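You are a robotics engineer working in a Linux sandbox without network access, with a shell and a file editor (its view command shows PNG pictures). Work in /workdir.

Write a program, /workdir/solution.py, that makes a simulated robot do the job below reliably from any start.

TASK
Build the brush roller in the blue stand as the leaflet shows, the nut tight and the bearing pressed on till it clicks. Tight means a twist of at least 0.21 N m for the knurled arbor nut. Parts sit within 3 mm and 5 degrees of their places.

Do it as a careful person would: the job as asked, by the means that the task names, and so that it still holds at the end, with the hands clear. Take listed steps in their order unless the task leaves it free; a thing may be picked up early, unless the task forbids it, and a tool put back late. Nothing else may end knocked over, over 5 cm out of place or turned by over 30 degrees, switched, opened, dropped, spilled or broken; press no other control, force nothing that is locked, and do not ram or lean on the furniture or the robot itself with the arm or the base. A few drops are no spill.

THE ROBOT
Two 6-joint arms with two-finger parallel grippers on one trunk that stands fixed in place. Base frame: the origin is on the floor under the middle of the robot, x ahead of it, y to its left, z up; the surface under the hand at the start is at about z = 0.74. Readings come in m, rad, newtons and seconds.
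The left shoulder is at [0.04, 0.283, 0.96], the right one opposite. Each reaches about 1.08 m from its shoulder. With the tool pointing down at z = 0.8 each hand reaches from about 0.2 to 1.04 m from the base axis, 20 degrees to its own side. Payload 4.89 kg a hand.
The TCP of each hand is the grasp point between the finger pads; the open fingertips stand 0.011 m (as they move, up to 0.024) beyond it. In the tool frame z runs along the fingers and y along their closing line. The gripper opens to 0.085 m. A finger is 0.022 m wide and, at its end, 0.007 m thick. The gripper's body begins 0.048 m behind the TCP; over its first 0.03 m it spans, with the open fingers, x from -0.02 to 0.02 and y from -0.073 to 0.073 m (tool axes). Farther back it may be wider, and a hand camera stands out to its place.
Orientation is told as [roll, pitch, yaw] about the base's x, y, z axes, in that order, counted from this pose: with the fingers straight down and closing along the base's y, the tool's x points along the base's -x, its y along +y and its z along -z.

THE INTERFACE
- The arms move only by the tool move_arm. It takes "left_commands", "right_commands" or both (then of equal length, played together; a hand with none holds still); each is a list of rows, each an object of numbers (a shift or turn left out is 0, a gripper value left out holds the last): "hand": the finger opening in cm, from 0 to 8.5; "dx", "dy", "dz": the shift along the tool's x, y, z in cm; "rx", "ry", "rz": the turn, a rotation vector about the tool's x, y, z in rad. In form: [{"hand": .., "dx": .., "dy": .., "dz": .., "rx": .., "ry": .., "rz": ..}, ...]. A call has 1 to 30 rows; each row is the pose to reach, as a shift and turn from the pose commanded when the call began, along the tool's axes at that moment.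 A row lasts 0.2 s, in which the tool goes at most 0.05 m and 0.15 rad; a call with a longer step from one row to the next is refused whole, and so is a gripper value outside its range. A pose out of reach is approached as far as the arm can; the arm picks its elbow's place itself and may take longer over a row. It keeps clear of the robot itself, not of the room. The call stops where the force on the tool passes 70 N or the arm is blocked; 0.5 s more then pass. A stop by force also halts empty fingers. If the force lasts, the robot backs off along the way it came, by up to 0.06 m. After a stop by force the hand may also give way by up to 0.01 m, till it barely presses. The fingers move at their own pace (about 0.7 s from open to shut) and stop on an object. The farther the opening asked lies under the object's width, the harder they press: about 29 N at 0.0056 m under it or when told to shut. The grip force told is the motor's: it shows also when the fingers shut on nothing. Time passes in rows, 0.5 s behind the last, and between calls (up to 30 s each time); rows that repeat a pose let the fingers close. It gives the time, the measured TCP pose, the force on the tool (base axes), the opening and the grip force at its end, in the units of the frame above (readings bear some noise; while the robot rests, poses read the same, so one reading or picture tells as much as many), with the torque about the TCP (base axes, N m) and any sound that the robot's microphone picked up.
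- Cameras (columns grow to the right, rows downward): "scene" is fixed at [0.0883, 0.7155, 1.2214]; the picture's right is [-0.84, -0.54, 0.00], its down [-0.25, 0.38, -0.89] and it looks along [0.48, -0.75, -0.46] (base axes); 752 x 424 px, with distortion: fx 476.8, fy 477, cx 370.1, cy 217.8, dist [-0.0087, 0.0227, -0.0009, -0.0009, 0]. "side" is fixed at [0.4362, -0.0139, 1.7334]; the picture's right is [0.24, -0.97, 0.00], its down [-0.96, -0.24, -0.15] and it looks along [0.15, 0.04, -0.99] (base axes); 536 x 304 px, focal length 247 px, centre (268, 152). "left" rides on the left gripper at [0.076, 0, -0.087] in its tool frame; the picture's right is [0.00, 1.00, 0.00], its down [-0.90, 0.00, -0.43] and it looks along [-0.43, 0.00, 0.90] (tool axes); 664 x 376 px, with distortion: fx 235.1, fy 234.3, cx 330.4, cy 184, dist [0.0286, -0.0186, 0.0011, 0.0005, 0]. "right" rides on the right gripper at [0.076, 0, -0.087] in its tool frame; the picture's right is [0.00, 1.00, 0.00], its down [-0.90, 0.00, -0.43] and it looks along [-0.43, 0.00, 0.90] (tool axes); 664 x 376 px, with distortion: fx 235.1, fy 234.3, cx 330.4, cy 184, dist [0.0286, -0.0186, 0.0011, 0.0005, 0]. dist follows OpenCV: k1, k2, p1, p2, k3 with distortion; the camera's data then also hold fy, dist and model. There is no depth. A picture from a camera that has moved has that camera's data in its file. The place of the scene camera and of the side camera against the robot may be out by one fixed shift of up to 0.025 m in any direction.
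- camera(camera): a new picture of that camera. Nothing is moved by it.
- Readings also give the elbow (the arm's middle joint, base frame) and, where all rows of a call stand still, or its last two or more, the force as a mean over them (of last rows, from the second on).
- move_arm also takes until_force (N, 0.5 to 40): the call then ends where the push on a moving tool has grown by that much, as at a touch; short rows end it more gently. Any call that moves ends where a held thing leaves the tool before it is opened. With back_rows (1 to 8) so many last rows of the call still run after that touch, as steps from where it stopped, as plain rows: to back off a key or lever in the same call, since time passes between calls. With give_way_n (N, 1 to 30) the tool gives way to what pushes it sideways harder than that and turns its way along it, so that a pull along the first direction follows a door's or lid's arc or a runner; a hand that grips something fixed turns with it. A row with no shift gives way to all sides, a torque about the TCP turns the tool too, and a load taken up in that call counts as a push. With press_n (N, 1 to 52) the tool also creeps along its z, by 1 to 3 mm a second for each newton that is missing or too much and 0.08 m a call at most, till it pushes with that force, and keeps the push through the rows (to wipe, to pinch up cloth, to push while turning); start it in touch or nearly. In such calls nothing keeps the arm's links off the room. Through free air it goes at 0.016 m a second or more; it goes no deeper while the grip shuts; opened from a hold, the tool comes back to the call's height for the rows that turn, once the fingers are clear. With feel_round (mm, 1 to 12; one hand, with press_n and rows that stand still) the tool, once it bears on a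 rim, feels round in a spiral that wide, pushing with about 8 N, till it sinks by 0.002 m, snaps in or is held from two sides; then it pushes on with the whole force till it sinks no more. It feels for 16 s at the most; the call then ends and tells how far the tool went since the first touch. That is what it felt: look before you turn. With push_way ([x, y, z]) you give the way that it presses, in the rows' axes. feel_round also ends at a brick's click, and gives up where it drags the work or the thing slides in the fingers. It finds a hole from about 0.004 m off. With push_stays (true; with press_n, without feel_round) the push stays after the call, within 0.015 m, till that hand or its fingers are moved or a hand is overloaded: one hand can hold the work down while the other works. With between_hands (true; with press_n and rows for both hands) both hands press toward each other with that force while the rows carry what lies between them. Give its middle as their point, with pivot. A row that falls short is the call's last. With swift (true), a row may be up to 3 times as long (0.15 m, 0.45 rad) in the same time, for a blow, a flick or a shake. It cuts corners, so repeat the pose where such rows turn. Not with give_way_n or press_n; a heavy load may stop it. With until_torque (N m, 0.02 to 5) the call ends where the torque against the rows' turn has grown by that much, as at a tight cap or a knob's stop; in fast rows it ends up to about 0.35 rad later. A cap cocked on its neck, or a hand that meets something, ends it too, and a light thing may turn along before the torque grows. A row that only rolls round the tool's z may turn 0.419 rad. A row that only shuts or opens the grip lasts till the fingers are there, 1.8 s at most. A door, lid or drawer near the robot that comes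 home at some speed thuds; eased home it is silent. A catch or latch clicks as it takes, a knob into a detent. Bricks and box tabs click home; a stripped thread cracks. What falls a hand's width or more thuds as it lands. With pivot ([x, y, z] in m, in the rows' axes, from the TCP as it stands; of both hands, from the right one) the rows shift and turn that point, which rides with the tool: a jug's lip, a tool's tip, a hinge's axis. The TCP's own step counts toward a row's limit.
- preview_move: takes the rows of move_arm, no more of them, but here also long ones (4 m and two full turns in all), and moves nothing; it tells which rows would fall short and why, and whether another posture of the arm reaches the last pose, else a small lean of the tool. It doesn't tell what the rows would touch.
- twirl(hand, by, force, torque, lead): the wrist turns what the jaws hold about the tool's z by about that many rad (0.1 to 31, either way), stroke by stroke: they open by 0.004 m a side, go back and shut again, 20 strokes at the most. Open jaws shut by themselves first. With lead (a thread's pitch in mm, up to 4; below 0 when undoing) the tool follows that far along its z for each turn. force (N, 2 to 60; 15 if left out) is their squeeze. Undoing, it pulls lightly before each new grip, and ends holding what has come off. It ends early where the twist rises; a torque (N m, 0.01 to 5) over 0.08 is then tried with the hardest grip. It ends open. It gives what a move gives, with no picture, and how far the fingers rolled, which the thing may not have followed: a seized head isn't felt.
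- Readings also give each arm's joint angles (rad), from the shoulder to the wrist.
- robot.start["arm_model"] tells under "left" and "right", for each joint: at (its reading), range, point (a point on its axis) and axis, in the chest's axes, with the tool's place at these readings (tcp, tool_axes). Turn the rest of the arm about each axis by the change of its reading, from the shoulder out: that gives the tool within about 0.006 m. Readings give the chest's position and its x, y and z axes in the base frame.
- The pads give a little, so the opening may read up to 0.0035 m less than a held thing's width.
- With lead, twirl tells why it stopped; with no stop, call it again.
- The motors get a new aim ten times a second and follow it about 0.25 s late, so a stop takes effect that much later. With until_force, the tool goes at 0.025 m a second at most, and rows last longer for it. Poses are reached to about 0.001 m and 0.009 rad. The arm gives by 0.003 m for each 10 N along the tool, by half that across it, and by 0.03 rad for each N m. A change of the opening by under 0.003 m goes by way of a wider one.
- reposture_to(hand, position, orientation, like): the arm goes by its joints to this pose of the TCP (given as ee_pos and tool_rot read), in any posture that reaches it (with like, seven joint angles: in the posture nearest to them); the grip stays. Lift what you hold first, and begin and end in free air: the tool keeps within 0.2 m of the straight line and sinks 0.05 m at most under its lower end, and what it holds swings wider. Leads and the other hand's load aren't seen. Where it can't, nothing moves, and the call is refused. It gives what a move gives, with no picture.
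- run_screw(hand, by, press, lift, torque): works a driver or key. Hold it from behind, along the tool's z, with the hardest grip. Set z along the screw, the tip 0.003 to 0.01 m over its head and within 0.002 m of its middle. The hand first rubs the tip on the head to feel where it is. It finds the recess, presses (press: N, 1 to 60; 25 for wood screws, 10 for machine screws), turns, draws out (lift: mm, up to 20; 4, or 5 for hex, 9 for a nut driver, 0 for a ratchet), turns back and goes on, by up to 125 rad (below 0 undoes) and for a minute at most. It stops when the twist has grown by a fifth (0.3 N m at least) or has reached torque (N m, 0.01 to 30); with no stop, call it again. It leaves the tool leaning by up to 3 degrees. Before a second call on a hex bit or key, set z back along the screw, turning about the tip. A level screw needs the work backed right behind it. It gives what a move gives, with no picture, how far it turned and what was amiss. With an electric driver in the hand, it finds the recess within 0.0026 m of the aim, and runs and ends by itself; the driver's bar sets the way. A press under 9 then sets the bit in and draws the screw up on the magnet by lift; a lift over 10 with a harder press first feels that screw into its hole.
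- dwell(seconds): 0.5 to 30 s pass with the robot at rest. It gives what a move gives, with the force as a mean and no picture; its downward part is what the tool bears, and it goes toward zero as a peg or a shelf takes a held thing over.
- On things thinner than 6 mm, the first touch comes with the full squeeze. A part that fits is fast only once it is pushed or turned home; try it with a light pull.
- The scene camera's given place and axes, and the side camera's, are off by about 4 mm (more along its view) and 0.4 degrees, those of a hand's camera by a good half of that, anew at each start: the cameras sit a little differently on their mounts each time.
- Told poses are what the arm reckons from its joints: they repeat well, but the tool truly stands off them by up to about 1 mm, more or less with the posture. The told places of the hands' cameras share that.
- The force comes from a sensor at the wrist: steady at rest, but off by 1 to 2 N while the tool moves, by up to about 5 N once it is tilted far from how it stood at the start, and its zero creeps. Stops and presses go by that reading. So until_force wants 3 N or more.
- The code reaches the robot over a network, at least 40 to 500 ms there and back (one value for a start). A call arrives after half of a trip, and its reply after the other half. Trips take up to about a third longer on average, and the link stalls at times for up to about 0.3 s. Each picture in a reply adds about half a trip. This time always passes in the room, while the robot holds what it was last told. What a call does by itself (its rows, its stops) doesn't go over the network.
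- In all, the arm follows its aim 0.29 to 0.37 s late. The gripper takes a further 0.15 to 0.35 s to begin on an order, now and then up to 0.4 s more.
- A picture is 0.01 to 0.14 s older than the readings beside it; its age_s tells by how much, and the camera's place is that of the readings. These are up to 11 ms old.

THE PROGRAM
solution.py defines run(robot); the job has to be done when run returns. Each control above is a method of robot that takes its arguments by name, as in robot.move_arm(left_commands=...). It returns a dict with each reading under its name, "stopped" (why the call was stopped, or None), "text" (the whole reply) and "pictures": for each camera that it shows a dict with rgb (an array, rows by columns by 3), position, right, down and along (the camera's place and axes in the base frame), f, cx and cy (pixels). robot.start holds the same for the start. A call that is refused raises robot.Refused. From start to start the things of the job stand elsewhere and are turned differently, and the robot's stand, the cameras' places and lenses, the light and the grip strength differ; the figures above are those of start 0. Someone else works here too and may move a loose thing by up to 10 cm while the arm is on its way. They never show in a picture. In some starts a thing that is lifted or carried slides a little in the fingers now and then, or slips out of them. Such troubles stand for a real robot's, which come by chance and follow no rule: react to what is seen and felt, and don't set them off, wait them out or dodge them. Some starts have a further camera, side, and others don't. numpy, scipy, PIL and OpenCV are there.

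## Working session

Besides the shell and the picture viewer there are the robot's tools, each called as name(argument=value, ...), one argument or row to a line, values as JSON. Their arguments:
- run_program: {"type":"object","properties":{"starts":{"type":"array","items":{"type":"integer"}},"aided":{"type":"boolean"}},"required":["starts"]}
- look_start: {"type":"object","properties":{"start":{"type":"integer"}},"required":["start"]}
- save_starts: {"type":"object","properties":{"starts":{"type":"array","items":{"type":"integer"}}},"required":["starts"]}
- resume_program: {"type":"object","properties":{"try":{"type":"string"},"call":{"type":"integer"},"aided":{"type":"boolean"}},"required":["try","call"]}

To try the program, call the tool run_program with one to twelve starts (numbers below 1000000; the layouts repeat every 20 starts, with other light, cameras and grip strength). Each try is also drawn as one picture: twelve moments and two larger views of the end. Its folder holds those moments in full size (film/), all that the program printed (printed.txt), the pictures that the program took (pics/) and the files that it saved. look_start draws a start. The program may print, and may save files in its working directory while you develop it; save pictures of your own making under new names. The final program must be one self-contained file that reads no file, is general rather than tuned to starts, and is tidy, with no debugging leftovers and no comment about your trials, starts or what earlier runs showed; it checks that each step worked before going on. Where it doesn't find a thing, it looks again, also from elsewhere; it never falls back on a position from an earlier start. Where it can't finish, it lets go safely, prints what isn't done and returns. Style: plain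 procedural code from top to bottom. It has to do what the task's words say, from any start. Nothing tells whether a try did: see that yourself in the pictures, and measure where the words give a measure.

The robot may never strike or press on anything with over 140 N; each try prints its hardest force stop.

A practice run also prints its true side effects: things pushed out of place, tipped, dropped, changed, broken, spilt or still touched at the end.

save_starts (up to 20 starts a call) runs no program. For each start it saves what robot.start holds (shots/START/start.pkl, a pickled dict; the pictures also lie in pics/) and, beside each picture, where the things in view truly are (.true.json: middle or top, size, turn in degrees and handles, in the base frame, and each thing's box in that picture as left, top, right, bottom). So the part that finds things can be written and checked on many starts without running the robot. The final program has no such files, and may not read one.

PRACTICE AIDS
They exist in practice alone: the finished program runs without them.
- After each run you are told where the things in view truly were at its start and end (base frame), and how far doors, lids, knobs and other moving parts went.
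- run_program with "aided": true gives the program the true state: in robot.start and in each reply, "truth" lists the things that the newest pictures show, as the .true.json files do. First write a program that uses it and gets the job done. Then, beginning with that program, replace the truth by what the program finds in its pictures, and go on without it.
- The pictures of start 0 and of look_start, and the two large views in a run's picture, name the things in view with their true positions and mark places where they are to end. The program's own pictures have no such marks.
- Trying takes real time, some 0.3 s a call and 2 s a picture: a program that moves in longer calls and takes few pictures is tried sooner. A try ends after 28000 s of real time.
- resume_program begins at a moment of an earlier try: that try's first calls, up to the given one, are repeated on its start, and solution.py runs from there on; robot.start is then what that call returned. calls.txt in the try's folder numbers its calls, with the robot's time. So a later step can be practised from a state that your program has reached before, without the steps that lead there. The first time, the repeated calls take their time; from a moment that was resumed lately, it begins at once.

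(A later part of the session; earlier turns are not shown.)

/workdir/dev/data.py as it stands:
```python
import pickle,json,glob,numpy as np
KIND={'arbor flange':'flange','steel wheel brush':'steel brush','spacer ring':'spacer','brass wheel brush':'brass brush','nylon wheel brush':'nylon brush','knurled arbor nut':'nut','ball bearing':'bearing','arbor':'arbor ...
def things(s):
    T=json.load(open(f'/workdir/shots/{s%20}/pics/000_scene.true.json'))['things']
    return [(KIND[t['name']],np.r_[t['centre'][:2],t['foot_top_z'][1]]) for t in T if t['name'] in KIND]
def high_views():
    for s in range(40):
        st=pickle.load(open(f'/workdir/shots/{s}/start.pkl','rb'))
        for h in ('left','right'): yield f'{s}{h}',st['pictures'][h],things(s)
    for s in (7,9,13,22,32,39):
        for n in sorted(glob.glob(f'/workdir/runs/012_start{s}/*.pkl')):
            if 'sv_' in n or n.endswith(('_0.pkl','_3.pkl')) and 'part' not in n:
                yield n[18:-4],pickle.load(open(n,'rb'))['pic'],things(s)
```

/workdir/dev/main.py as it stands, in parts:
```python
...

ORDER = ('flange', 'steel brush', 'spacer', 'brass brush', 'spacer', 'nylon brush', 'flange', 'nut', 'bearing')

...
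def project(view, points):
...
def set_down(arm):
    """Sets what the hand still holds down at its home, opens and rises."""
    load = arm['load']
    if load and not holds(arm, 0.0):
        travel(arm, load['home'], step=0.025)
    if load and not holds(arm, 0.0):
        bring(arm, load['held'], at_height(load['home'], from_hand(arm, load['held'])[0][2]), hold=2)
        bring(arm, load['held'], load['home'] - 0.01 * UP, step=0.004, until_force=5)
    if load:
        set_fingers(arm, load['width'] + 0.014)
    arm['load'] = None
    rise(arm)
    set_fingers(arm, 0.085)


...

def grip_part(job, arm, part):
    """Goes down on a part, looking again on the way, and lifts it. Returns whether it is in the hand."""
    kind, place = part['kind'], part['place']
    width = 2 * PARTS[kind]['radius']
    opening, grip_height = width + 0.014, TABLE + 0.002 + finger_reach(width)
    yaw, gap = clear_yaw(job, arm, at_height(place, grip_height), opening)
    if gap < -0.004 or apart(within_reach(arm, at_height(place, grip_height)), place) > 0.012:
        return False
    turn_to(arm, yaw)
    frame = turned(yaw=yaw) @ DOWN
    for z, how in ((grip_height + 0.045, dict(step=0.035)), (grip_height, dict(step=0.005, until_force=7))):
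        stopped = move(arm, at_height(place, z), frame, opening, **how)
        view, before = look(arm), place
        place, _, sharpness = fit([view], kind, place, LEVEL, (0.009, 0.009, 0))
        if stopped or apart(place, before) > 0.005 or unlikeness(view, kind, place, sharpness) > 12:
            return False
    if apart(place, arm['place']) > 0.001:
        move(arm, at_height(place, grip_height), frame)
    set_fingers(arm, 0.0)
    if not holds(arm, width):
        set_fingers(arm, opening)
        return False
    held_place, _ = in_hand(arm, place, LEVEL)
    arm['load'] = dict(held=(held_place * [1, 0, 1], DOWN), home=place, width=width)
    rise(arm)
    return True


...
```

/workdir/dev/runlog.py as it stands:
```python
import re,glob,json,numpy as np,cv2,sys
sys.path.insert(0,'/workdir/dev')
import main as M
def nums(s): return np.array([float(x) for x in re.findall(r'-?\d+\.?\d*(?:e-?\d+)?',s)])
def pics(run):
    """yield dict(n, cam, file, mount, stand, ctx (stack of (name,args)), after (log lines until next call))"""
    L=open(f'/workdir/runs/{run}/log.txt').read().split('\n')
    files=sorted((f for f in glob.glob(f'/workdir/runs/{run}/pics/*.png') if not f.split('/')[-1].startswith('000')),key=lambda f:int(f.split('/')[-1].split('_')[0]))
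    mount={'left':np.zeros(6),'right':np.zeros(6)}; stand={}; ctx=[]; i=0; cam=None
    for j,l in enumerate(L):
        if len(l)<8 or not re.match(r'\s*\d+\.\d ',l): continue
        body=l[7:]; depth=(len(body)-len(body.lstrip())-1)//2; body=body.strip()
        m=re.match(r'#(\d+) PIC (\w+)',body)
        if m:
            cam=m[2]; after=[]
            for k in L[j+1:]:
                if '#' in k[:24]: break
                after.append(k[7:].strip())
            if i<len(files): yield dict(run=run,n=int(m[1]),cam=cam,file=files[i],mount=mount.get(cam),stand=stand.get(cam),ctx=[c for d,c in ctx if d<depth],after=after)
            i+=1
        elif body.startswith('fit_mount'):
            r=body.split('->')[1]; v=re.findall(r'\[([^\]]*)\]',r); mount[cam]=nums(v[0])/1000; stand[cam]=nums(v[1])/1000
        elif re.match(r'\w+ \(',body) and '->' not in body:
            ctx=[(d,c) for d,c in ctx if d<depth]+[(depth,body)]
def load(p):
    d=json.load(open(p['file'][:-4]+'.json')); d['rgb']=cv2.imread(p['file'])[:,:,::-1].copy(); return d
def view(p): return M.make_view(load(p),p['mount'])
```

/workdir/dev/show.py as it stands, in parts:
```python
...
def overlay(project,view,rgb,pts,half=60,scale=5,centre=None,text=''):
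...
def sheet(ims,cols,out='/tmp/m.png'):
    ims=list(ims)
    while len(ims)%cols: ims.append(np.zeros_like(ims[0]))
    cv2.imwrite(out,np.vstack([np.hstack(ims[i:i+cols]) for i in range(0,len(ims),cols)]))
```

```bash
cd /workdir && grep -E "TRUTH .* tilt (1[5-8][0-9])" runs/0*/log.txt | sed -E 's/log.txt: *[0-9.]+ +TRUTH//' | awk '{k=$1" "$2" "$3; last[k]=$0} END{for(k in last) print last[k]}' | sort | cut -c1-170; ls start0/pics; ls runs/022_start69/pics | tail -8
```

```text
runs/017_start79/ arbor flange [0.6, 0.15, 0.898] yaw 49.0 tilt 180 [0.893, 0.904]
runs/019_start80/ ball bearing [0.843, -0.098, 0.745] yaw 89.0 tilt 180 [0.74, 0.75]
runs/019_start80/ nylon wheel brush [0.836, -0.009, 0.75] yaw 141.0 tilt 180 [0.74, 0.761]
runs/019_start81/ knurled arbor nut [0.694, -0.153, 0.747] yaw -58.0 tilt 180 [0.74, 0.754]
runs/019_start81/ nylon wheel brush [0.745, -0.091, 0.75] yaw -77.0 tilt 180 [0.74, 0.761]
runs/019_start82/ arbor flange [0.503, -0.037, 0.745] yaw -28.0 tilt 180 [0.74, 0.751]
runs/019_start82/ knurled arbor nut [0.604, 0.31, 0.747] yaw 151.0 tilt 180 [0.74, 0.754]
runs/019_start82/ nylon wheel brush [0.746, 0.107, 0.75] yaw 84.0 tilt 180 [0.74, 0.761]
runs/019_start84/ arbor flange [0.742, 0.015, 0.745] yaw -98.0 tilt 180 [0.74, 0.751]
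runs/019_start84/ brass wheel brush [0.839, 0.02, 0.75] yaw 53.0 tilt 180 [0.74, 0.761]
runs/019_start85/ arbor flange [0.832, 0.055, 0.745] yaw 172.0 tilt 180 [0.74, 0.751]
runs/019_start85/ ball bearing [0.842, 0.009, 0.745] yaw -149.0 tilt 180 [0.74, 0.75]
runs/019_start85/ knurled arbor nut [0.677, 0.163, 0.747] yaw -148.0 tilt 180 [0.74, 0.754]
runs/019_start88/ arbor flange [0.606, 0.209, 0.745] yaw -38.0 tilt 180 [0.74, 0.751]
runs/019_start90/ brass wheel brush [0.708, -0.314, 0.75] yaw 130.0 tilt 180 [0.74, 0.761]
runs/019_start90/ knurled arbor nut [0.636, -0.227, 0.747] yaw 121.0 tilt 180 [0.74, 0.754]
runs/019_start90/ nylon wheel brush [0.819, -0.101, 0.75] yaw 25.0 tilt 180 [0.74, 0.761]
runs/019_start90/ spacer ring [0.796, -0.068, 0.745] yaw -17.0 tilt 180 [0.74, 0.751]
runs/019_start94/ arbor flange [0.765, 0.081, 0.745] yaw -23.0 tilt 180 [0.74, 0.751]
runs/019_start94/ knurled arbor nut [0.737, 0.08, 0.754] yaw 103.0 tilt 150 [0.738, 0.77]
runs/019_start94/ nylon wheel brush [0.884, 0.147, 0.75] yaw -117.0 tilt 180 [0.74, 0.761]
runs/019_start94/ spacer ring [0.896, 0.1, 0.745] yaw 107.0 tilt 180 [0.74, 0.751]
runs/019_start96/ ball bearing [0.772, -0.059, 0.745] yaw -117.0 tilt 180 [0.74, 0.75]
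runs/019_start96/ knurled arbor nut [0.713, -0.054, 0.768] yaw 2.0 tilt 174 [0.759, 0.777]
runs/019_start98/ nylon wheel brush [0.754, 0.042, 0.75] yaw -40.0 tilt 180 [0.74, 0.761]
runs/019_start98/ spacer ring [0.53, 0.507, 0.745] yaw -141.0 tilt 180 [0.74, 0.751]
runs/022_start60/ nylon wheel brush [0.6, 0.05, 0.883] yaw 141.0 tilt 180 [0.872, 0.893]
runs/022_start60/ steel wheel brush [0.6, 0.05, 0.819] yaw -149.0 tilt 180 [0.809, 0.83]
runs/022_start61/ brass wheel brush [0.65, 0.1, 0.851] yaw -179.0 tilt 180 [0.841, 0.862]
runs/022_start61/ spacer ring [0.65, 0.1, 0.835] yaw -148.0 tilt 180 [0.83, 0.841]
runs/022_start62/ brass wheel brush [0.65, 0.101, 0.851] yaw 86.0 tilt 180 [0.841, 0.862]
runs/022_start63/ arbor flange [0.6, 0.05, 0.898] yaw -151.0 tilt 180 [0.893, 0.904]
runs/022_start65/ arbor flange [0.7, 0.05, 0.898] yaw 94.0 tilt 180 [0.893, 0.904]
runs/022_start65/ brass wheel brush [0.7, 0.05, 0.851] yaw 96.0 tilt 180 [0.84, 0.861]
runs/022_start66/ steel wheel brush [0.6, 0.1, 0.819] yaw -170.0 tilt 180 [0.809, 0.83]
runs/022_start68/ spacer ring [0.6, 0.05, 0.867] yaw 83.0 tilt 180 [0.861, 0.872]
runs/022_start69/ arbor flange [0.65, 0.05, 0.899] yaw 45.0 tilt 180 [0.893, 0.904]
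runs/022_start69/ brass wheel brush [0.65, 0.05, 0.851] yaw 42.0 tilt 180 [0.841, 0.862]
runs/022_start69/ knurled arbor nut [0.65, 0.051, 0.911] yaw 13.0 tilt 180 [0.904, 0.918]
runs/022_start69/ nylon wheel brush [0.65, 0.05, 0.883] yaw -74.0 tilt 180 [0.872, 0.893]
runs/022_start71/ nylon wheel brush [0.6, 0.0, 0.882] yaw -83.0 tilt 180 [0.872, 0.893]
000_left.json
000_left.png
000_right.json
000_right.png
000_scene.json
000_scene.png
000_side.json
000_side.png
360_left.json
360_left.png
362_left.json
362_left.png
367_left.json
367_left.png
373_left.json
373_left.png
```

```bash
cd /workdir && ls shots | head -50; python3 - <<'EOF'
import json,glob
f=sorted(glob.glob('/workdir/shots/6/pics/*.true.json'))
print(f)
d=json.load(open(f[0]))
print(json.dumps(d)[:3000])
EOF
```

```text
0
1
10
11
12
13
14
15
16
17
18
19
2
20
21
22
23
24
25
26
27
28
29
3
30
31
32
33
34
35
36
37
38
39
4
5
6
7
8
9
['/workdir/shots/6/pics/000_left.true.json', '/workdir/shots/6/pics/000_right.true.json', '/workdir/shots/6/pics/000_scene.true.json', '/workdir/shots/6/pics/000_side.true.json']
{"time_s": 0.0, "things": [{"name": "arbor", "centre": [0.67, 0.26, 0.839], "size": [0.028, 0.028, 0.182], "yaw": -78.0, "tilt": 0, "foot_top_z": [0.748, 0.93], "box": [320, 141, 337, 193]}, {"name": "arbor flange", "centre": [0.503, -0.024, 0.745], "size": [0.042, 0.042, 0.011], "yaw": -121.0, "tilt": 0, "foot_top_z": [0.74, 0.751], "box": [122, 18, 157, 51]}, {"name": "steel wheel brush", "centre": [0.442, -0.322, 0.75], "size": [0.055, 0.055, 0.021], "yaw": 100.0, "tilt": 0, "foot_top_z": [0.74, 0.761], "box": [-21, -8, 4, 51]}, {"name": "spacer ring", "centre": [0.696, 0.178, 0.745], "size": [0.028, 0.028, 0.011], "yaw": -85.0, "tilt": 0, "foot_top_z": [0.74, 0.751], "box": [277, 149, 293, 165]}, {"name":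 "brass wheel brush", "centre": [0.754, 0.095, 0.75], "size": [0.055, 0.055, 0.021], "yaw": 126.0, "tilt": 0, "foot_top_z": [0.74, 0.761], "box": [228, 171, 259, 200]}, {"name": "spacer ring", "centre": [0.744, 0.301, 0.745], "size": [0.028, 0.028, 0.011], "yaw": 82.0, "tilt": 0, "foot_top_z": [0.74, 0.751], "box": [343, 173, 358, 187]}, {"name": "nylon wheel brush", "centre": [0.509, -0.148, 0.75], "size": [0.055, 0.055, 0.021], "yaw": -148.0, "tilt": 0, "foot_top_z": [0.74, 0.761], "box": [35, 19, 85, 63]}, {"name": "arbor flange", "centre": [0.568, 0.398, 0.745], "size": [0.042, 0.042, 0.011], "yaw": 88.0, "tilt": 0, "foot_top_z": [0.74, 0.751], "box": [399, 68, 427, 97]}, {"name": "knurled arbor nut", "centre": [0.81, -0.315, 0.747], "size": [0.033, 0.033, 0.014], "yaw": -94.0, "tilt": 0, "foot_top_z": [0.74, 0.754], "box": [39, 201, 62, 219]}, {"name": "ball bearing", "centre": [0.691, -0.093, 0.745], "size": [0.032, 0.032, 0.01], "yaw": 50.0, "tilt": 0, "foot_top_z": [0.74, 0.75], "box": [126, 145, 148, 163]}, {"name": "leaflet", "centre": [0.931, 0.079, 0.873], "size": [0.42, 0.193, 0.265], "yaw": -89.0, "tilt": 0, "foot_top_z": [0.74, 1.005], "box": [88, 217, 348, 417]}]}
```

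```bash
cd /workdir && cat > dev/t_flip.py <<'EOF'
import sys,os; sys.path.insert(0,'/workdir/dev')
from runlog import *; from show import *
NAME={'flange':'arbor flange','steel brush':'steel wheel','brass brush':'brass wheel','nylon brush':'nylon wheel','spacer':'spacer ring','nut':'knurled','bearing':'ball b'}
rows={}
for run in sorted(os.listdir('/workdir/runs')):
    if run[:3] not in ('022','017','019'): continue
    L=open(f'/workdir/runs/{run}/log.txt').read().split('\n')
    prev=None
    for p in pics(run):
        if not p['ctx'] or not p['ctx'][-1].startswith('grip_part'): continue
        f=[a for a in p['after'] if a.startswith('fit (')]
        if not f: continue
        kind=re.match(r'fit \(\(\.\) ([a-z ]+)\)',f[0])[1]; pl=nums(f[0].split('->')[1])[:3]/1000
        j=next(i for i,l in enumerate(L) if '#%d PIC'%p['n'] in l)
        if 'until_force' not in L[j-1]: continue
        tilt=0
        for l in L[:j+3]:
            if 'TRUTH '+NAME[kind] in l:
                t=nums(l.split('TRUTH')[1])
                if np.hypot(t[0]-pl[0],t[1]-pl[1])<0.01: tilt=t[4]
        rows.setdefault((kind,tilt>150),[]).append((p,pl))
ims=[]
for kind in NAME:
    for fl in (False,True):
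        R=rows.get((kind,fl),[]); print(kind,fl,len(R))
        runs=[p['run'] for p,_ in rows.get((kind,True),[])]
        if not fl: R=sorted(R,key=lambda r:runs.index(r[0]['run']) if r[0]['run'] in runs else 99)
        for k in range(3):
            if k<len(R):
                p,pl=R[k]; v=view(p)
                ims.append(overlay(M.project,v,load(p)['rgb'],np.zeros((0,5,3)),half=(62,50),scale=2,centre=M.project(v,pl-[0,0,0.003]),text=f"{p['run']} {'FLIP' if fl else ''}"))
            else: ims.append(np.zeros((200,248,3),np.uint8))
sheet(ims,6)
EOF
python3 dev/t_flip.py
```

```text
Traceback (most recent call last):
  File "/workdir/dev/t_flip.py", line 13, in <module>
    kind=re.match(r'fit \(\(\.\) ([a-z ]+)\)',f[0])[1]; pl=nums(f[0].split('->')[1])[:3]/1000
         ~~~~~~~~~~~~~~~~~~~~~~~~~~~~~~~~~~~~~~~~~~^^^
TypeError: 'NoneType' object is not subscriptable
```

View /tmp/m.png

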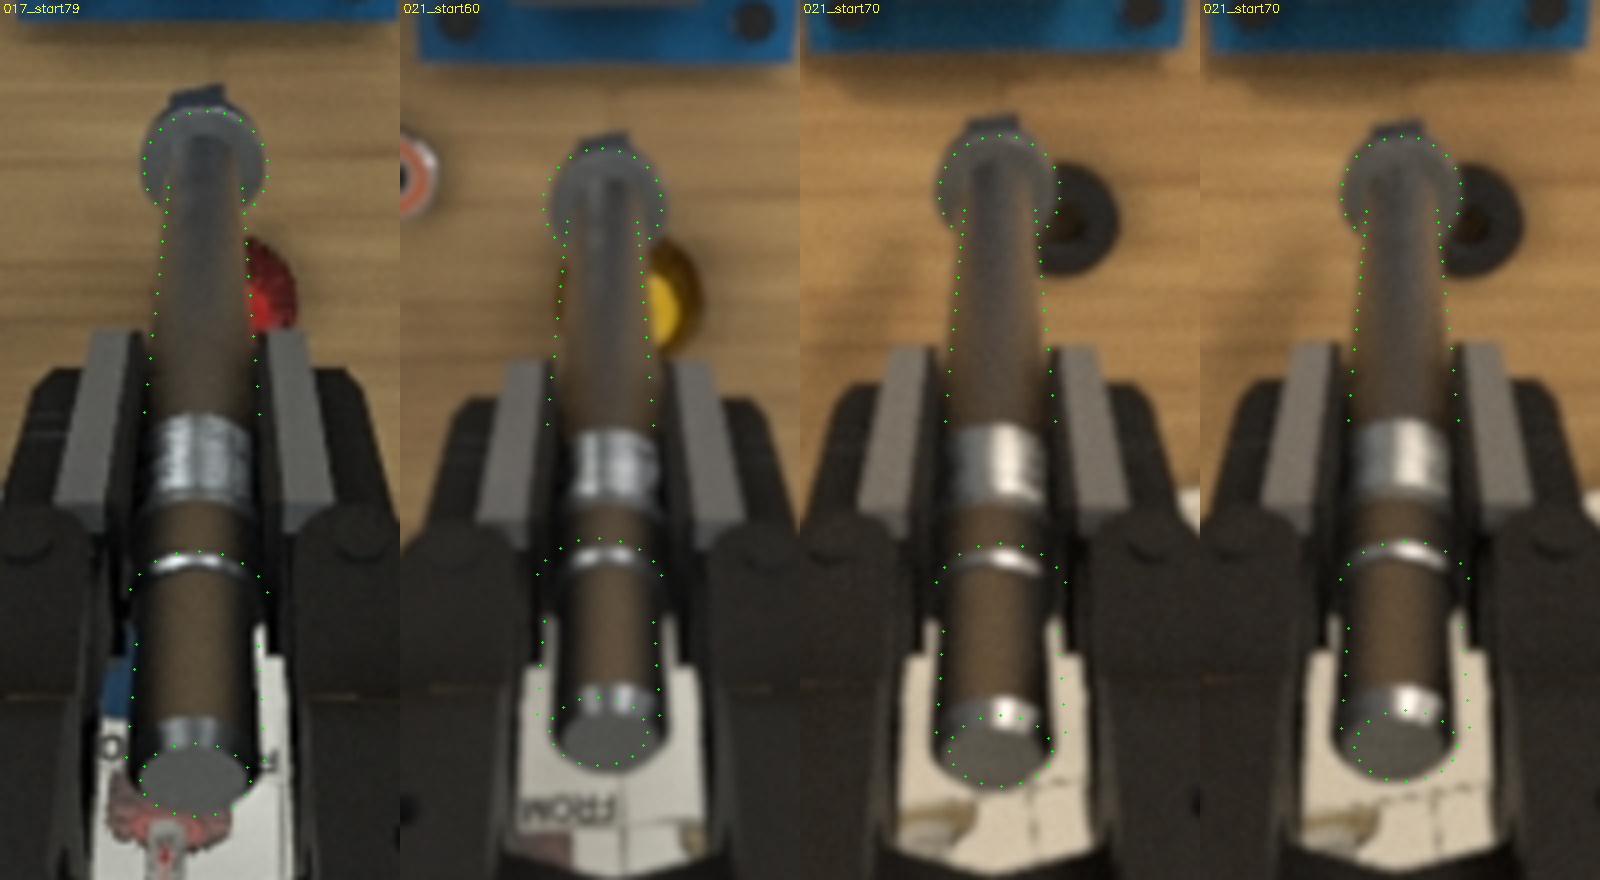

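```bash
cd /workdir && python3 - <<'EOF'
s=open('dev/t_flip.py').read()
s=s.replace("""kind=re.match(r'fit \\(\\(\\.\\) ([a-z ]+)\\)',f[0])[1]""","""kind=next(k for k in NAME if k in f[0][:30])""")
open('dev/t_flip.py','w').write(s)
EOF
python3 dev/t_flip.py
```

```text
flange False 73
flange True 5
steel brush False 38
steel brush True 2
brass brush False 39
brass brush True 5
nylon brush False 37
nylon brush True 3
spacer False 81
spacer True 2
nut False 34
nut True 1
bearing False 32
bearing True 0
```

View /tmp/m.png

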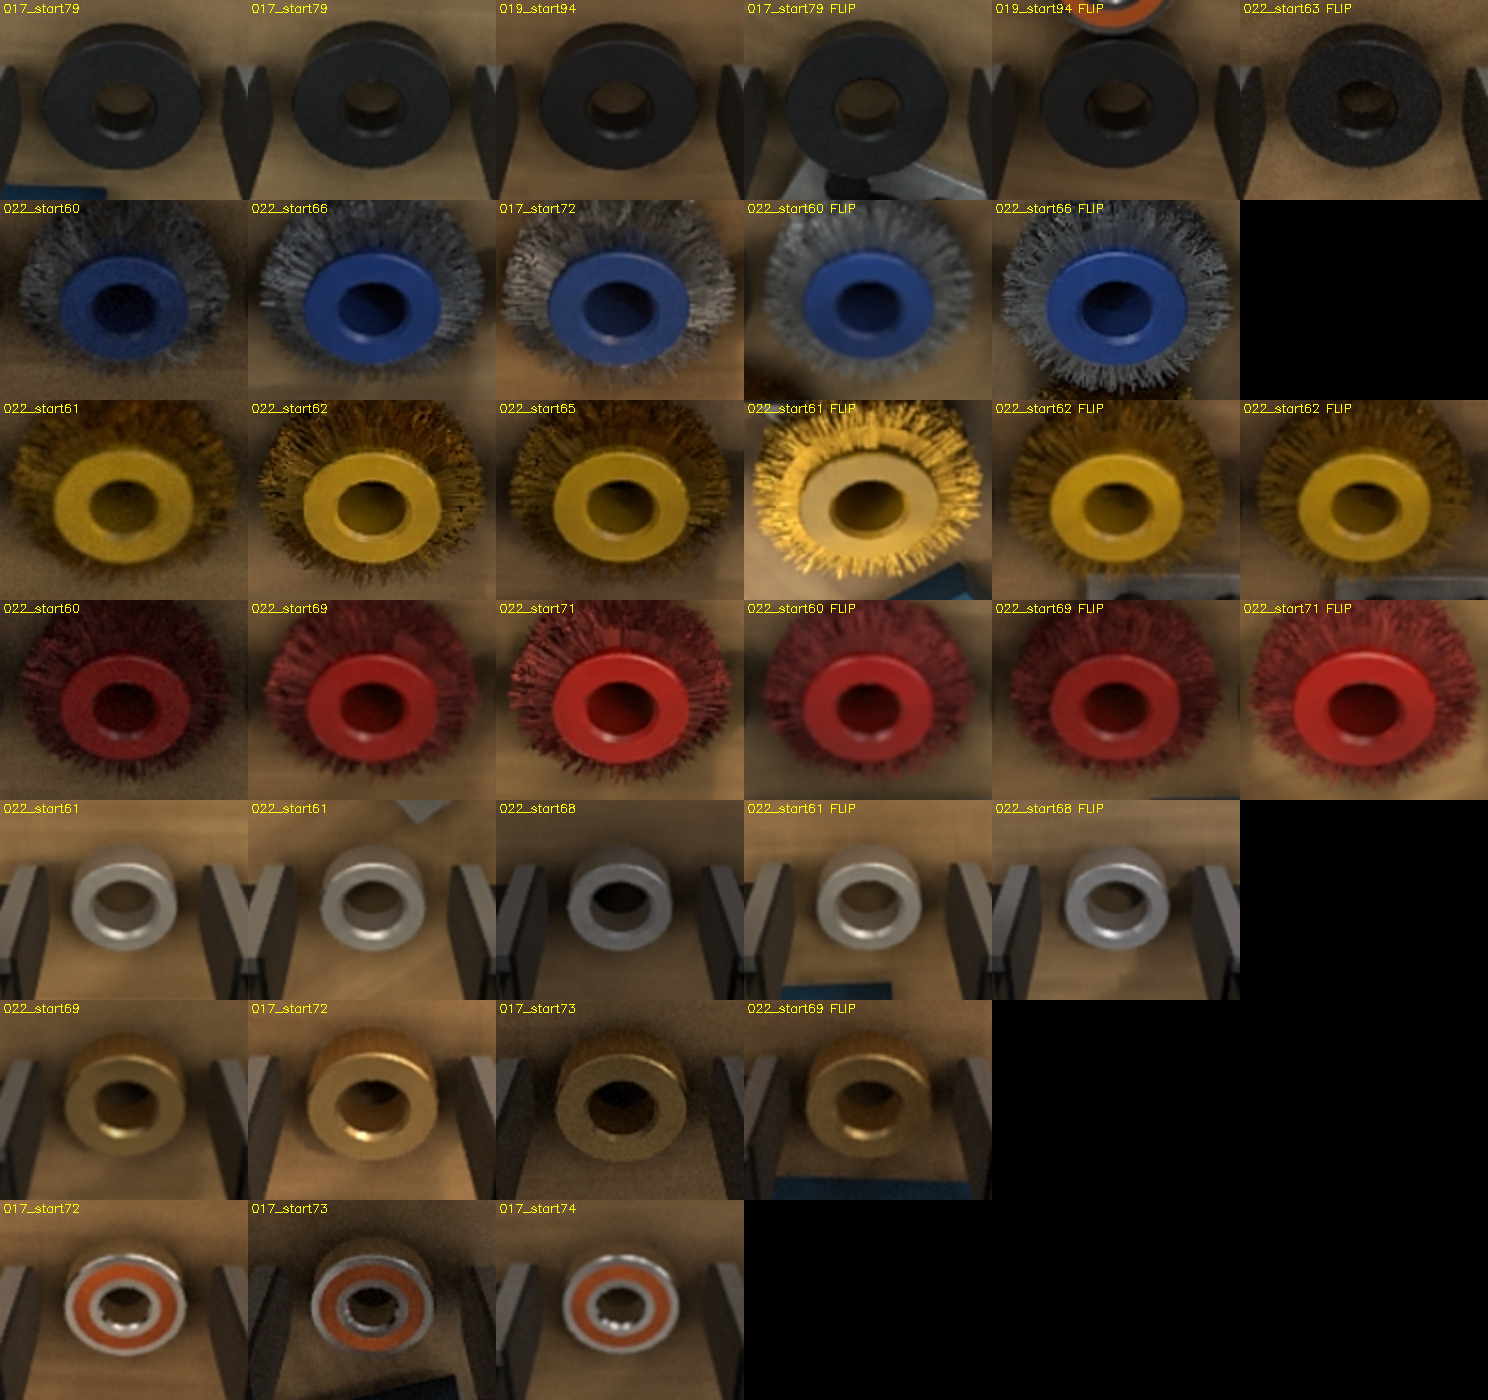

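```bash
cd /workdir && for s in 62 63 65 66 67 68 71; do echo "== $s"; grep -A22 "line_up ([a-z]* nut)" runs/022_start$s/log.txt | grep -A12 lower_onto | grep -E "#|TRUTH|fit" | cut -c1-250 | head -9; done; grep -A70 "screw_nut (" runs/022_start62/log.txt | cut -c1-260
```

```text
== 62
 592.7          #294 move_ r [648.5  99.3 941. ] [-0.1 -0.2 -0.1] F [-0.6  1.   0.6] Tz 0.01 w 32.6 28.8 {'until_force': 4} stopped in row 17 (right hand): the force on the tool changed by as much as was asked; the commanded pose now lies on the row'
 594.4        #295 move_ r [648.5  99.3 941.1] [-0.1 -0.2 -0.1] F [0.  0.3 0.7] Tz 0.0 w 45.2 0.1  
 595.7        #296 move_ r [648.3  99.2 985.8] [-0.1 -0.2 -0.1] F [-0.2  0.2 -0.1] Tz 0.0 w 45.2 0.0  
 597.8        #297 move_ r [619.9  99.1 984.9] [-0.1 -0.2 -0.1] F [0.  0.2 0.2] Tz 0.0 w 85.3 0.0  
 597.8        #298 PIC right
 597.8             TRUTH steel wheel brush [0.65, 0.1, 0.819] yaw 18.0 tilt 0 [0.809, 0.83]
 597.8             TRUTH knurled arbor nut [0.65, 0.1, 0.923] yaw -56.0 tilt 0 [0.916, 0.93]
 597.8        fit ((.) tip) -> ([649.9  99.  758. ] R[0. 0. 0.] 5.855)
 597.8        fit ((.) nut) -> ([649.6  99.4 929. ] R[0. 0. 0.] 4.709)
== 63
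 575.4          #309 move_ r [600.   50.6 942. ] [0.  0.  0.3] F [-0.9  0.1  0.3] Tz 0.0 w 32.6 43.5 {'until_force': 4} stopped in row 16 (right hand): the force on the tool changed by as much as was asked; the commanded pose now lies on the row's li
 576.9        #310 move_ r [600.   50.6 942. ] [0.  0.  0.3] F [-0.8  0.   0. ] Tz 0.01 w 44.8 0.1  
 578.1        #311 move_ r [600.1  50.5 985.2] [0.  0.  0.3] F [-0.3 -0.5 -0.6] Tz -0.02 w 44.8 0.0  
 580.0        #312 move_ r [570.1  50.5 985.3] [0.  0.  0.3] F [-0.3 -0.1 -0.3] Tz -0.01 w 84.8 0.0  
 580.0        #313 PIC right
 580.0             TRUTH knurled arbor nut [0.6, 0.05, 0.923] yaw -64.0 tilt 0 [0.916, 0.93]
 580.0        fit ((.) tip) -> ([600.6  51.1 758. ] R[0. 0. 0.] 4.924)
 580.0        fit ((.) nut) -> ([600.   50.6 929.7] R[0. 0. 0.] 4.415)
 580.0        fit ((.) nut) -> ([600.   50.6 942.1] R[0. 0. 0.] 3.19)
== 65
 515.5          #291 move_ r [699.7  49.1 941.6] [ 0.  -0.1  0. ] F [-0.1 -0.6  0.4] Tz 0.01 w 32.8 32.0 {'until_force': 4} stopped in row 17 (right hand): the force on the tool changed by as much as was asked; the commanded pose now lies on the row'
 517.1        #292 move_ r [699.7  49.1 941.6] [ 0.  -0.1  0. ] F [-0.4 -0.8 -0.1] Tz 0.02 w 45.2 0.1  
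 518.2        #293 move_ r [699.6  49.1 985.5] [ 0.  -0.1  0. ] F [-0.5 -0.9 -0.4] Tz -0.02 w 45.2 0.1  
 519.4        #294 move_ r [670.7  49.8 984.8] [ 0.  -0.1  0. ] F [ 0.3 -0.2  0.3] Tz 0.01 w 85.3 0.0  
 519.4        #295 PIC right
 519.4             TRUTH knurled arbor nut [0.7, 0.05, 0.923] yaw -119.0 tilt 0 [0.916, 0.93]
 519.4        fit ((.) tip) -> ([700.6  49.3 758. ] R[0. 0. 0.] 4.997)
 519.4        fit ((.) nut) -> ([700.9  49.6 928.1] R[0. 0. 0.] 4.227)
 519.4        fit ((.) nut) -> ([700.9  49.6 941. ] R[0. 0. 0.] 3.255)
== 66
 440.5          #259 move_ r [600.5  99.5 941.4] [0.  0.1 0. ] F [-0.3  0.6 -0.1] Tz 0.01 w 32.8 27.7 {'until_force': 4} stopped in row 16 (right hand): the force on the tool changed by as much as was asked; the commanded pose now lies on the row's l
 442.0        #260 move_ r [600.5  99.5 941.4] [0.  0.1 0. ] F [0.3 0.7 0.2] Tz 0.02 w 45.1 0.0  
 443.0        #261 move_ r [600.4  99.5 985.1] [0.  0.1 0. ] F [ 0.6  0.2 -0.4] Tz 0.0 w 45.1 0.1  
 444.3        #262 move_ r [570.9  99.7 984.6] [0.  0.1 0. ] F [ 0.5  0.1 -0.2] Tz -0.01 w 85.1 0.0  
 444.3        #263 PIC right
 444.3             TRUTH knurled arbor nut [0.6, 0.1, 0.923] yaw -91.0 tilt 0 [0.916, 0.93]
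 444.3        fit ((.) tip) -> ([600.8  99.5 758. ] R[0. 0. 0.] 5.2)
 444.3        fit ((.) nut) -> ([600.8  99.6 929. ] R[0. 0. 0.] 4.431)
 444.3        fit ((.) nut) -> ([600.8  99.6 941.7] R[0. 0. 0.] 3.206)
== 67
 497.7          #280 move_ r [649.8 100.  942. ] [ 0.1 -0.2  0.1] F [ 0.  -0.7 -0.4] Tz 0.01 w 32.4 42.0 {'until_force': 4} stopped in row 17 (right hand): the force on the tool changed by as much as was asked; the commanded pose now lies on the row'
 499.6        #281 move_ r [649.8 100.  941.9] [ 0.1 -0.2  0.1] F [ 0.4 -1.  -0.5] Tz 0.01 w 45.6 0.0  
 500.7        #282 move_ r [649.3 100.  984.5] [ 0.1 -0.2  0.1] F [ 1.  -0.7 -0.6] Tz -0.02 w 45.6 0.0  
 501.8        #283 move_ r [619.9 100.3 984.8] [ 0.1 -0.2  0.1] F [ 0.7 -0.2 -1.4] Tz -0.01 w 85.2 0.0  
 501.8        #284 PIC right
 501.8             TRUTH knurled arbor nut [0.65, 0.1, 0.923] yaw 51.0 tilt 0 [0.916, 0.93]
 501.8        fit ((.) tip) -> ([650.   99.8 758. ] R[0. 0. 0.] 5.409)
 501.8        fit ((.) nut) -> ([649.9  99.9 928.8] R[0. 0. 0.] 4.301)
 501.8        fit ((.) nut) -> ([649.9  99.9 941.8] R[0. 0. 0.] 3.23)
== 68
 506.6          #278 move_ l [600.2  50.7 941.2] [-0.2  0.1 -0.1] F [-0.1  0.   0.7] Tz 0.03 w 32.8 37.2 {'until_force': 4} stopped in row 16 (left hand): the force on the tool changed by as much as was asked; the commanded pose now lies on the row's
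 508.2        #279 move_ l [600.2  50.7 941.2] [-0.2  0.1 -0.1] F [ 0.5 -0.2  0.6] Tz 0.02 w 44.8 0.0  
 509.3        #280 move_ l [600.1  50.8 985. ] [-0.2  0.1 -0.1] F [ 0.5 -0.1  0.2] Tz -0.01 w 44.8 0.1  
 510.5        #281 move_ l [570.5  50.2 985.5] [-0.2  0.1 -0.1] F [0.9 0.1 0.5] Tz 0.02 w 84.8 0.0  
 510.5        #282 PIC left
 510.5             TRUTH nylon wheel brush [0.6, 0.051, 0.883] yaw -95.0 tilt 0 [0.872, 0.893]
 510.5             TRUTH arbor flange [0.6, 0.051, 0.899] yaw 48.0 tilt 0 [0.893, 0.904]
 510.5             TRUTH knurled arbor nut [0.6, 0.05, 0.923] yaw 65.0 tilt 0 [0.916, 0.93]
 510.5        fit ((.) tip) -> ([601.1  50.6 758. ] R[0. 0. 0.] 4.655)
== 71
 617.3          #332 move_ r [597.9   0.2 941.5] [ 0.  -0.1  0.1] F [-0.6  0.6  1.3] Tz -0.01 w 32.1 28.8 {'until_force': 4} stopped in row 17 (right hand): the force on the tool changed by as much as was asked; the commanded pose now lies on the row
 619.1        #333 move_ r [598.    0.2 941.5] [ 0.1 -0.1  0.1] F [-0.5  0.4  1. ] Tz -0.01 w 45.6 0.0  
 620.2        #334 move_ r [597.9   0.1 985.2] [ 0.1 -0.1  0.1] F [-0.6  0.1  0.6] Tz -0.03 w 45.6 0.1  
 622.1        #335 move_ r [568.6   0.1 985.5] [ 0.1 -0.1  0.1] F [-0.6  0.   1. ] Tz -0.01 w 85.3 0.1  
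 622.1        #336 PIC right
 622.1             TRUTH spacer ring [0.6, 0.0, 0.835] yaw -105.0 tilt 0 [0.83, 0.841]
 622.1             TRUTH arbor flange [0.6, 0.0, 0.899] yaw 76.0 tilt 0 [0.893, 0.904]
 622.1             TRUTH knurled arbor nut [0.6, 0.0, 0.923] yaw -42.0 tilt 0 [0.916, 0.93]
 622.1        fit ((.) tip) -> ([599.5  -0.3 758. ] R[0. 0. 0.] 5.495)
 597.8    screw_nut (right 0.9038)
 600.3      #299 move_ r [649.4  98.6 984.9] [-0.1 -0.2 -0.1] F [-0.3  0.4  0. ] Tz -0.01 w 45.2 0.1  
 601.6      #300 move_ r [649.4  98.6 984.9] [-0.1 -0.2 -0.1] F [-0.4  0.1  0.1] Tz -0.01 w 45.2 0.0  
 604.3      #301 move_ r [649.5  98.7 984.6] [  0.   -0.3 169.3] F [-0.5  0.4 -0.1] Tz 0.02 w 45.2 0.1  
 605.9      #302 move_ r [650.   98.8 942.2] [ -0.1  -0.2 169.3] F [-0.2  0.6  0.9] Tz 0.0 w 45.2 0.1  
 607.8      #303 move_ r [650.   98.9 942.4] [ -0.2  -0.2 169.3] F [-0.2  1.4  1.1] Tz 0.0 w 32.0 28.3  
 613.0      #304 move_ r [649.9  99.2 941. ] [  -0.1    0.  -105.7] F [0.  0.9 0.8] Tz 0.02 w 32.0 28.1 {'until_torque': 0.1} 
 615.0      #305 move_ r [649.8  99.1 941. ] [  -0.1    0.  -105.7] F [-0.2  0.5  0.4] Tz 0.0 w 45.2 0.1  
 618.3      #306 move_ r [649.9  99.1 940.7] [  0.    0.  169.1] F [0.4 0.9 0.4] Tz 0.0 w 45.2 0.0  
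 619.4      #307 move_ r [649.8  99.1 940.9] [  0.    0.  168.9] F [-0.2  0.5  0.5] Tz -0.01 w 45.2 0.2  
 621.4      #308 move_ r [649.9  99.2 940.9] [  0.    0.  168.9] F [0.1 0.8 0.6] Tz -0.02 w 32.3 28.7  
 625.2      #309 move_ r [649.8  99.2 939.4] [   0.    -0.1 -106. ] F [0.1 0.7 3.1] Tz 0.01 w 32.3 28.4 {'until_torque': 0.1} 
 627.0      #310 move_ r [649.8  99.2 939.4] [   0.    -0.1 -106.1] F [-0.6  0.5  0.5] Tz 0.0 w 45.6 0.1  
 630.5      #311 move_ r [650.1  99.3 938.9] [ -0.1   0.1 169.2] F [-0.4  0.2  0.7] Tz 0.01 w 45.6 0.1  
 631.7      #312 move_ r [650.1  99.2 938.9] [ -0.1   0.1 169. ] F [-0.3  0.7  0.9] Tz 0.01 w 45.6 0.1  
 634.1      #313 move_ r [650.1  99.2 938.9] [ -0.1   0.1 169. ] F [-0.4  0.5  0.7] Tz 0.01 w 32.6 28.6  
 637.8      #314 move_ r [649.9  99.1 937.5] [  -0.2   -0.1 -105.9] F [-0.5  0.6  0.2] Tz 0.02 w 32.6 29.1 {'until_torque': 0.1} 
 639.6      #315 move_ r [649.8  99.  937.5] [   0.     0.3 -105.9] F [-0.3  0.4  0.2] Tz 0.0 w 45.2 0.0  
 643.0      #316 move_ r [649.9  99.1 937.5] [  0.1   0.1 169.1] F [-0.1  0.1  0.5] Tz -0.01 w 45.2 0.0  
 644.3      #317 move_ r [649.8  99.1 937.6] [  0.1   0.1 168.8] F [-0.2  0.3  0.4] Tz -0.02 w 45.2 0.1  
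 646.7      #318 move_ r [649.9  99.2 937.6] [  0.1   0.1 168.9] F [0.1 0.9 0.8] Tz -0.01 w 32.6 28.7  
 650.5      #319 move_ r [650.   99.2 935.9] [  -0.1    0.  -106.3] F [-0.6  0.6  0.3] Tz 0.03 w 32.6 28.7 {'until_torque': 0.1} 
 652.7      #320 move_ r [650.   99.2 936. ] [  -0.1    0.  -106.3] F [-0.4 -0.1  0.3] Tz 0.01 w 45.2 0.1  
 656.2      #321 move_ r [650.1  99.2 935.7] [  0.    0.1 169.3] F [-0.5  0.3  0.2] Tz -0.01 w 45.2 0.1  
 657.4      #322 move_ r [650.1  99.2 935.7] [  0.    0.1 169.1] F [-0.6  0.4  0.3] Tz 0.0 w 45.2 0.1  
 659.1      #323 move_ r [650.1  99.2 935.8] [  0.    0.1 169.1] F [-0.3  0.7  0.5] Tz 0.0 w 32.6 28.9  
 662.5      #324 move_ r [650.   99.3 934.3] [  -0.2    0.1 -106. ] F [-0.5  0.6  0.2] Tz 0.02 w 32.6 28.8 {'until_torque': 0.1} 
 664.5      #325 move_ r [650.   99.3 934.3] [  -0.2    0.1 -105.9] F [-0.5  0.4  0.4] Tz 0.0 w 45.2 0.1  
 667.9      #326 move_ r [650.   99.2 934.5] [ -0.1   0.  169.2] F [-0.3  0.8  0.4] Tz 0.0 w 45.2 0.1  
 669.1      #327 move_ r [650.   99.1 934.6] [ -0.2   0.  169. ] F [-0.3  0.6 -0.1] Tz 0.01 w 45.2 0.1  
 670.8      #328 move_ r [650.1  99.2 934.6] [ -0.2   0.  169. ] F [-0.4  1.   0.3] Tz 0.0 w 32.3 28.7  
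 674.1      #329 move_ r [649.9  98.9 933.3] [  -0.1    0.2 -106. ] F [-0.3  1.6  3.6] Tz 0.03 w 32.3 28.7 {'until_torque': 0.1} 
 675.9      #330 move_ r [649.8  98.7 932.9] [  -0.1    0.2 -106.1] F [0.  0.6 0.4] Tz 0.0 w 45.6 0.1  
 679.2      #331 move_ r [650.2  98.5 933. ] [  0.   -0.1 169.2] F [-0.2  0.6  0.2] Tz 0.01 w 45.6 0.1  
 680.5      #332 move_ r [650.2  98.5 933. ] [  0.   -0.1 169. ] F [-0.5  0.5  0.2] Tz 0.0 w 45.6 0.0  
 682.2      #333 move_ r [649.9  98.9 933.1] [  0.1   0.  169. ] F [-0.8  2.   0.6] Tz -0.01 w 32.0 28.9  
 686.3      #334 move_ r [650.2  99.2 931.3] [  -0.2   -0.3 -106.1] F [-0.6  1.1  0.7] Tz 0.03 w 32.0 28.4 {'until_torque': 0.1} 
 688.1      #335 move_ r [650.2  99.2 931.4] [  -0.1   -0.3 -106.1] F [0.  0.5 0.5] Tz -0.01 w 45.2 0.0  
 691.6      #336 move_ r [650.3  99.2 931.2] [  0.1  -0.1 169.2] F [-0.2  0.4  0.2] Tz -0.02 w 45.2 0.1  
 692.8      #337 move_ r [649.6  98.5 931.2] [  0.1  -0.1 169. ] F [-0.2  0.7  0.1] Tz -0.01 w 45.2 0.0  
 694.9      #338 move_ r [649.7  98.7 931.5] [  0.   -0.1 169. ] F [0.1 1.5 0.5] Tz 0.0 w 32.3 28.3  
 698.7      #339 move_ r [649.7  98.7 930.1] [  0.   -0.1 -80.1] F [-1.   0.8  0.4] Tz -0.36 w 32.0 28.5 {'until_torque': 0.1} stopped in row 12 (right hand): the torque grew by the amount asked; the commanded pose is now the measured one
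 700.5      #340 move_ r [649.7  98.7 930.1] [  0.   -0.1 -78.8] F [-0.2  0.6  0.4] Tz -0.01 w 45.2 0.1  
 703.1      #341 move_ r [649.5  98.6 930.5] [ 0.  -0.2 88.6] F [-0.3  0.3  0.2] Tz -0.01 w 45.2 0.1  
 704.2      #342 move_ r [650.4  99.5 929.4] [ 0.  -0.2 88.4] F [-0.1  0.5  0.6] Tz -0.01 w 45.2 0.1  
 706.0      #343 move_ r [650.2  99.6 929.4] [ 0.1 -0.2 88.4] F [-1.3  0.6  1.4] Tz 0.0 w 32.6 28.1  
 707.5      #344 move_ r [649.9  99.6 929.4] [ 0.  -0.1 83.8] F [-1.5  0.5  0. ] Tz 0.09 w 32.6 29.2  
 709.1      #345 move_ r [649.6  99.6 929.3] [ 0.  -0.1 78.7] F [-1.1  0.1  0.1] Tz 0.18 w 32.6 28.8  
 710.6      #346 move_ r [649.5  99.3 929.3] [ 0.  -0.1 73.4] F [-0.7 -0.3  0.2] Tz 0.15 w 32.6 29.2  
 712.2      #347 move_ r [649.5  99.5 929.3] [ 0.  -0.1 68.4] F [-0.4  0.6  0.3] Tz 0.11 w 32.3 28.5  
 713.7      #348 move_ r [649.5  99.4 929.4] [ 0.   0.  63.2] F [-0.3  0.6  0.6] Tz 0.14 w 32.0 29.0  
 715.3      #349 move_ r [649.5  99.5 929.3] [ 0.   0.  58.2] F [0.2 0.4 0.3] Tz 0.28 w 32.0 28.9  
 716.8      #350 move_ r [649.5  99.4 929.3] [ 0.1  0.1 53.2] F [-2.8 -1.2  0.1] Tz 0.38 w 32.3 28.8  
 716.8      bears_twist (right)
 718.6        #351 move_ r [649.7  99.5 929.5] [ 0.1  0.1 52.4] F [-0.3  0.4 -0.1] Tz 0.0 w 45.6 0.0  
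 720.0        #352 move_ r [649.8  99.5 929.6] [ 0.1  0.  89.1] F [-0.2  0.1  0.2] Tz -0.01 w 45.6 0.0  
 734.4        #353 twirl r [649.7  99.5 929.7] [ 0.1  0.1 84. ] F [-0.1  0.4  0.4] Tz 0.0 w 49.0 0.1 {'hand': 'right', 'by': 1.5, 'torque': 0.252, 'force': 60} fingers rolled: 0.017 | strokes: 2 | stopped: the twist at the wrist rose to the torque asked for
 734.4      bears_twist -> True
 734.4    screw_nut -> True
 736.3    #354 move_ r [649.7  99.5 929.7] [ 0.1  0.1 84. ] F [0.1 0.3 0.4] Tz 0.0 w 49.6 0.0  
 736.3    shows_on_arbor (right nut 0.9038)
 737.6      #355 move_ r [649.7  99.4 985.3] [ 0.1  0.  84. ] F [-0.4  0.6 -0.1] Tz -0.01 w 49.6 0.1  
 739.4      #356 move_ r [649.8  99.4 985.3] [-0.1  0.1 -0.3] F [ 0.   0.  -0.4] Tz -0.02 w 49.6 0.0  
 740.7      #357 move_ r [619.8  99.  985.1] [-0.1  0.1 -0.2] F [-0.2  0.3  0. ] Tz 0.0 w 85.3 0.0  
 740.7      #358 PIC right
 740.7           TRUTH arbor flange [0.65, 0.1, 0.898] yaw -126.0 tilt 0 [0.893, 0.904]
 740.7           TRUTH nylon wheel brush [0.65, 0.1, 0.882] yaw 128.0 tilt 0 [0.872, 0.893]
 740.7           TRUTH knurled arbor nut [0.65, 0.1, 0.911] yaw -76.0 tilt 0 [0.904, 0.918]
 740.7      fit ((.) tip) -> ([649.9  98.9 758. ] R[0. 0. 0.] 4.979)
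 740.7      fit ((.) nut) -> ([649.6  99.4 916.8] R[0. 0. 0.] 4.645)
 740.7      fit ((.) nut) -> ([649.6  99.4 930. ] R[0. 0. 0.] 2.839)
```

```bash
cd /workdir && python3 - <<'EOF'
import pickle,numpy as np
np.set_printoptions(precision=3,suppress=True,linewidth=200)
s=pickle.load(open('shots/6/start.pkl','rb'))
for side in ('left','right'):
    m=s['arm_model'][side]
    print(side, type(m))
    print(m)
    print(s[side+'_joint angles'], s[side+'_ee_pos'])
EOF
cat dev/t_reach.py; sed -n 300,325p runs/022_start69/calls.txt | cut -c1-150
```

```text
left <class 'dict'>
{'at': [0.04433, 0.20769, 0.0, 1.51163, 1.7195, 1.56992, 0.04451], 'range': [[-2.96706, 2.96706], [-1.65806, 1.95477], [0.0, 0.0], [0.03491, 2.86234], [-1.15192, 4.76475], [-2.96706, 2.96706], [-3.05433, 3.05433]], 'point': [[0.06, 0.42, 0.0], [0.0539, 0.2821, 0.0], [0.0539, 0.2821, 0.0], [0.1472, 0.4091, 0.4159], [0.5345, 0.392, 0.3579], [0.5289, 0.2651, 0.3579], [0.6288, 0.2606, 0.2579]], 'axis': [[0.0, 0.0, -1.0], [0.0443, 0.999, 0.0], [0.0, 0.0, 0.0], [0.0443, 0.999, 0.0], [-0.0443, -0.999, 0.0], [0.999, -0.0443, 0.0002], [-0.0002, 0.0009, 1.0]], 'slides': [False, False, False, False, False, False, False], 'tcp': [0.6289, 0.2604, 0.1159], 'tool_axes': [[-1.0, -0.0001, -0.0002], [-0.0001, 1.0, -0.0009], [0.0002, -0.0009, -1.0]]}
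[0.044, 0.208, 0.0, 1.511, 1.719, 1.569, 0.044] [0.6288, 0.2607, 1.076]
right <class 'dict'>
{'at': [-0.18169, 0.09163, 0.0, 1.71828, 1.8106, 1.57307, -0.18256], 'range': [[-2.96706, 2.96706], [-1.65806, 1.95477], [0.0, 0.0], [0.03491, 2.86234], [-1.15192, 4.76475], [-2.96706, 2.96706], [-3.05433, 3.05433]], 'point': [[0.06, -0.42, 0.0], [0.0849, -0.2843, 0.0], [0.0849, -0.2843, 0.0], [0.0995, -0.4201, 0.4232], [0.4741, -0.489, 0.3304], [0.497, -0.3641, 0.3304], [0.5954, -0.3824, 0.2305]], 'axis': [[0.0, 0.0, 1.0], [0.1807, 0.9835, 0.0], [0.0, 0.0, 0.0], [0.1807, 0.9835, 0.0], [-0.1807, -0.9835, 0.0], [-0.9835, 0.1807, -0.0008], [0.0004, -0.0023, -1.0]], 'slides': [False, False, False, False, False, False, False], 'tcp': [0.5955, -0.3827, 0.0884], 'tool_axes': [[-1.0, -0.0008, -0.0003], [-0.0008, 1.0, -0.0023], [0.0004, -0.0023, -1.0]]}
[-0.182, 0.091, 0.0, 1.717, 1.81, 1.573, -0.183] [0.5955, -0.3827, 1.0486]
import sys,pickle; sys.path.insert(0,'dev')
from v1 import *
from data import *
np.set_printoptions(precision=3,suppress=True,linewidth=200)
st=pickle.load(open('shots/0/start.pkl','rb'))
print(st.keys()); 
for h in ('left','right'): print(st['arm_model'][h])
for s in range(0,40,3):
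    q=pickle.load(open(f'shots/{s}/start.pkl','rb')); print(s,q['chest position'],q['left_ee_pos'],q['right_ee_pos'],q['left_tool_rot'],q['arm_model']['left']['joints'][0]['point'] if 'joints' in q['arm_model']['left'] else '')
300 577.1 s move_arm
301 578.8 s move_arm
302 580.6 s move_arm
303 582.6 s move_arm
304 584.5 s move_arm
305 584.7 s camera
306 587.1 s move_arm
307 588.3 s move_arm
308 588.6 s camera
309 592.2 s move_arm
310 595.6 s move_arm
311 595.8 s camera
312 597.9 s move_arm
313 600.0 s move_arm
314 600.2 s camera
315 603.4 s move_arm
316 603.6 s camera
317 605.6 s move_arm
318 607.9 s move_arm
319 609.7 s move_arm
320 610.0 s camera
321 612.1 s move_arm
322 616.3 s move_arm
323 618.0 s move_arm
324 619.2 s move_arm
325 621.0 s move_arm
```

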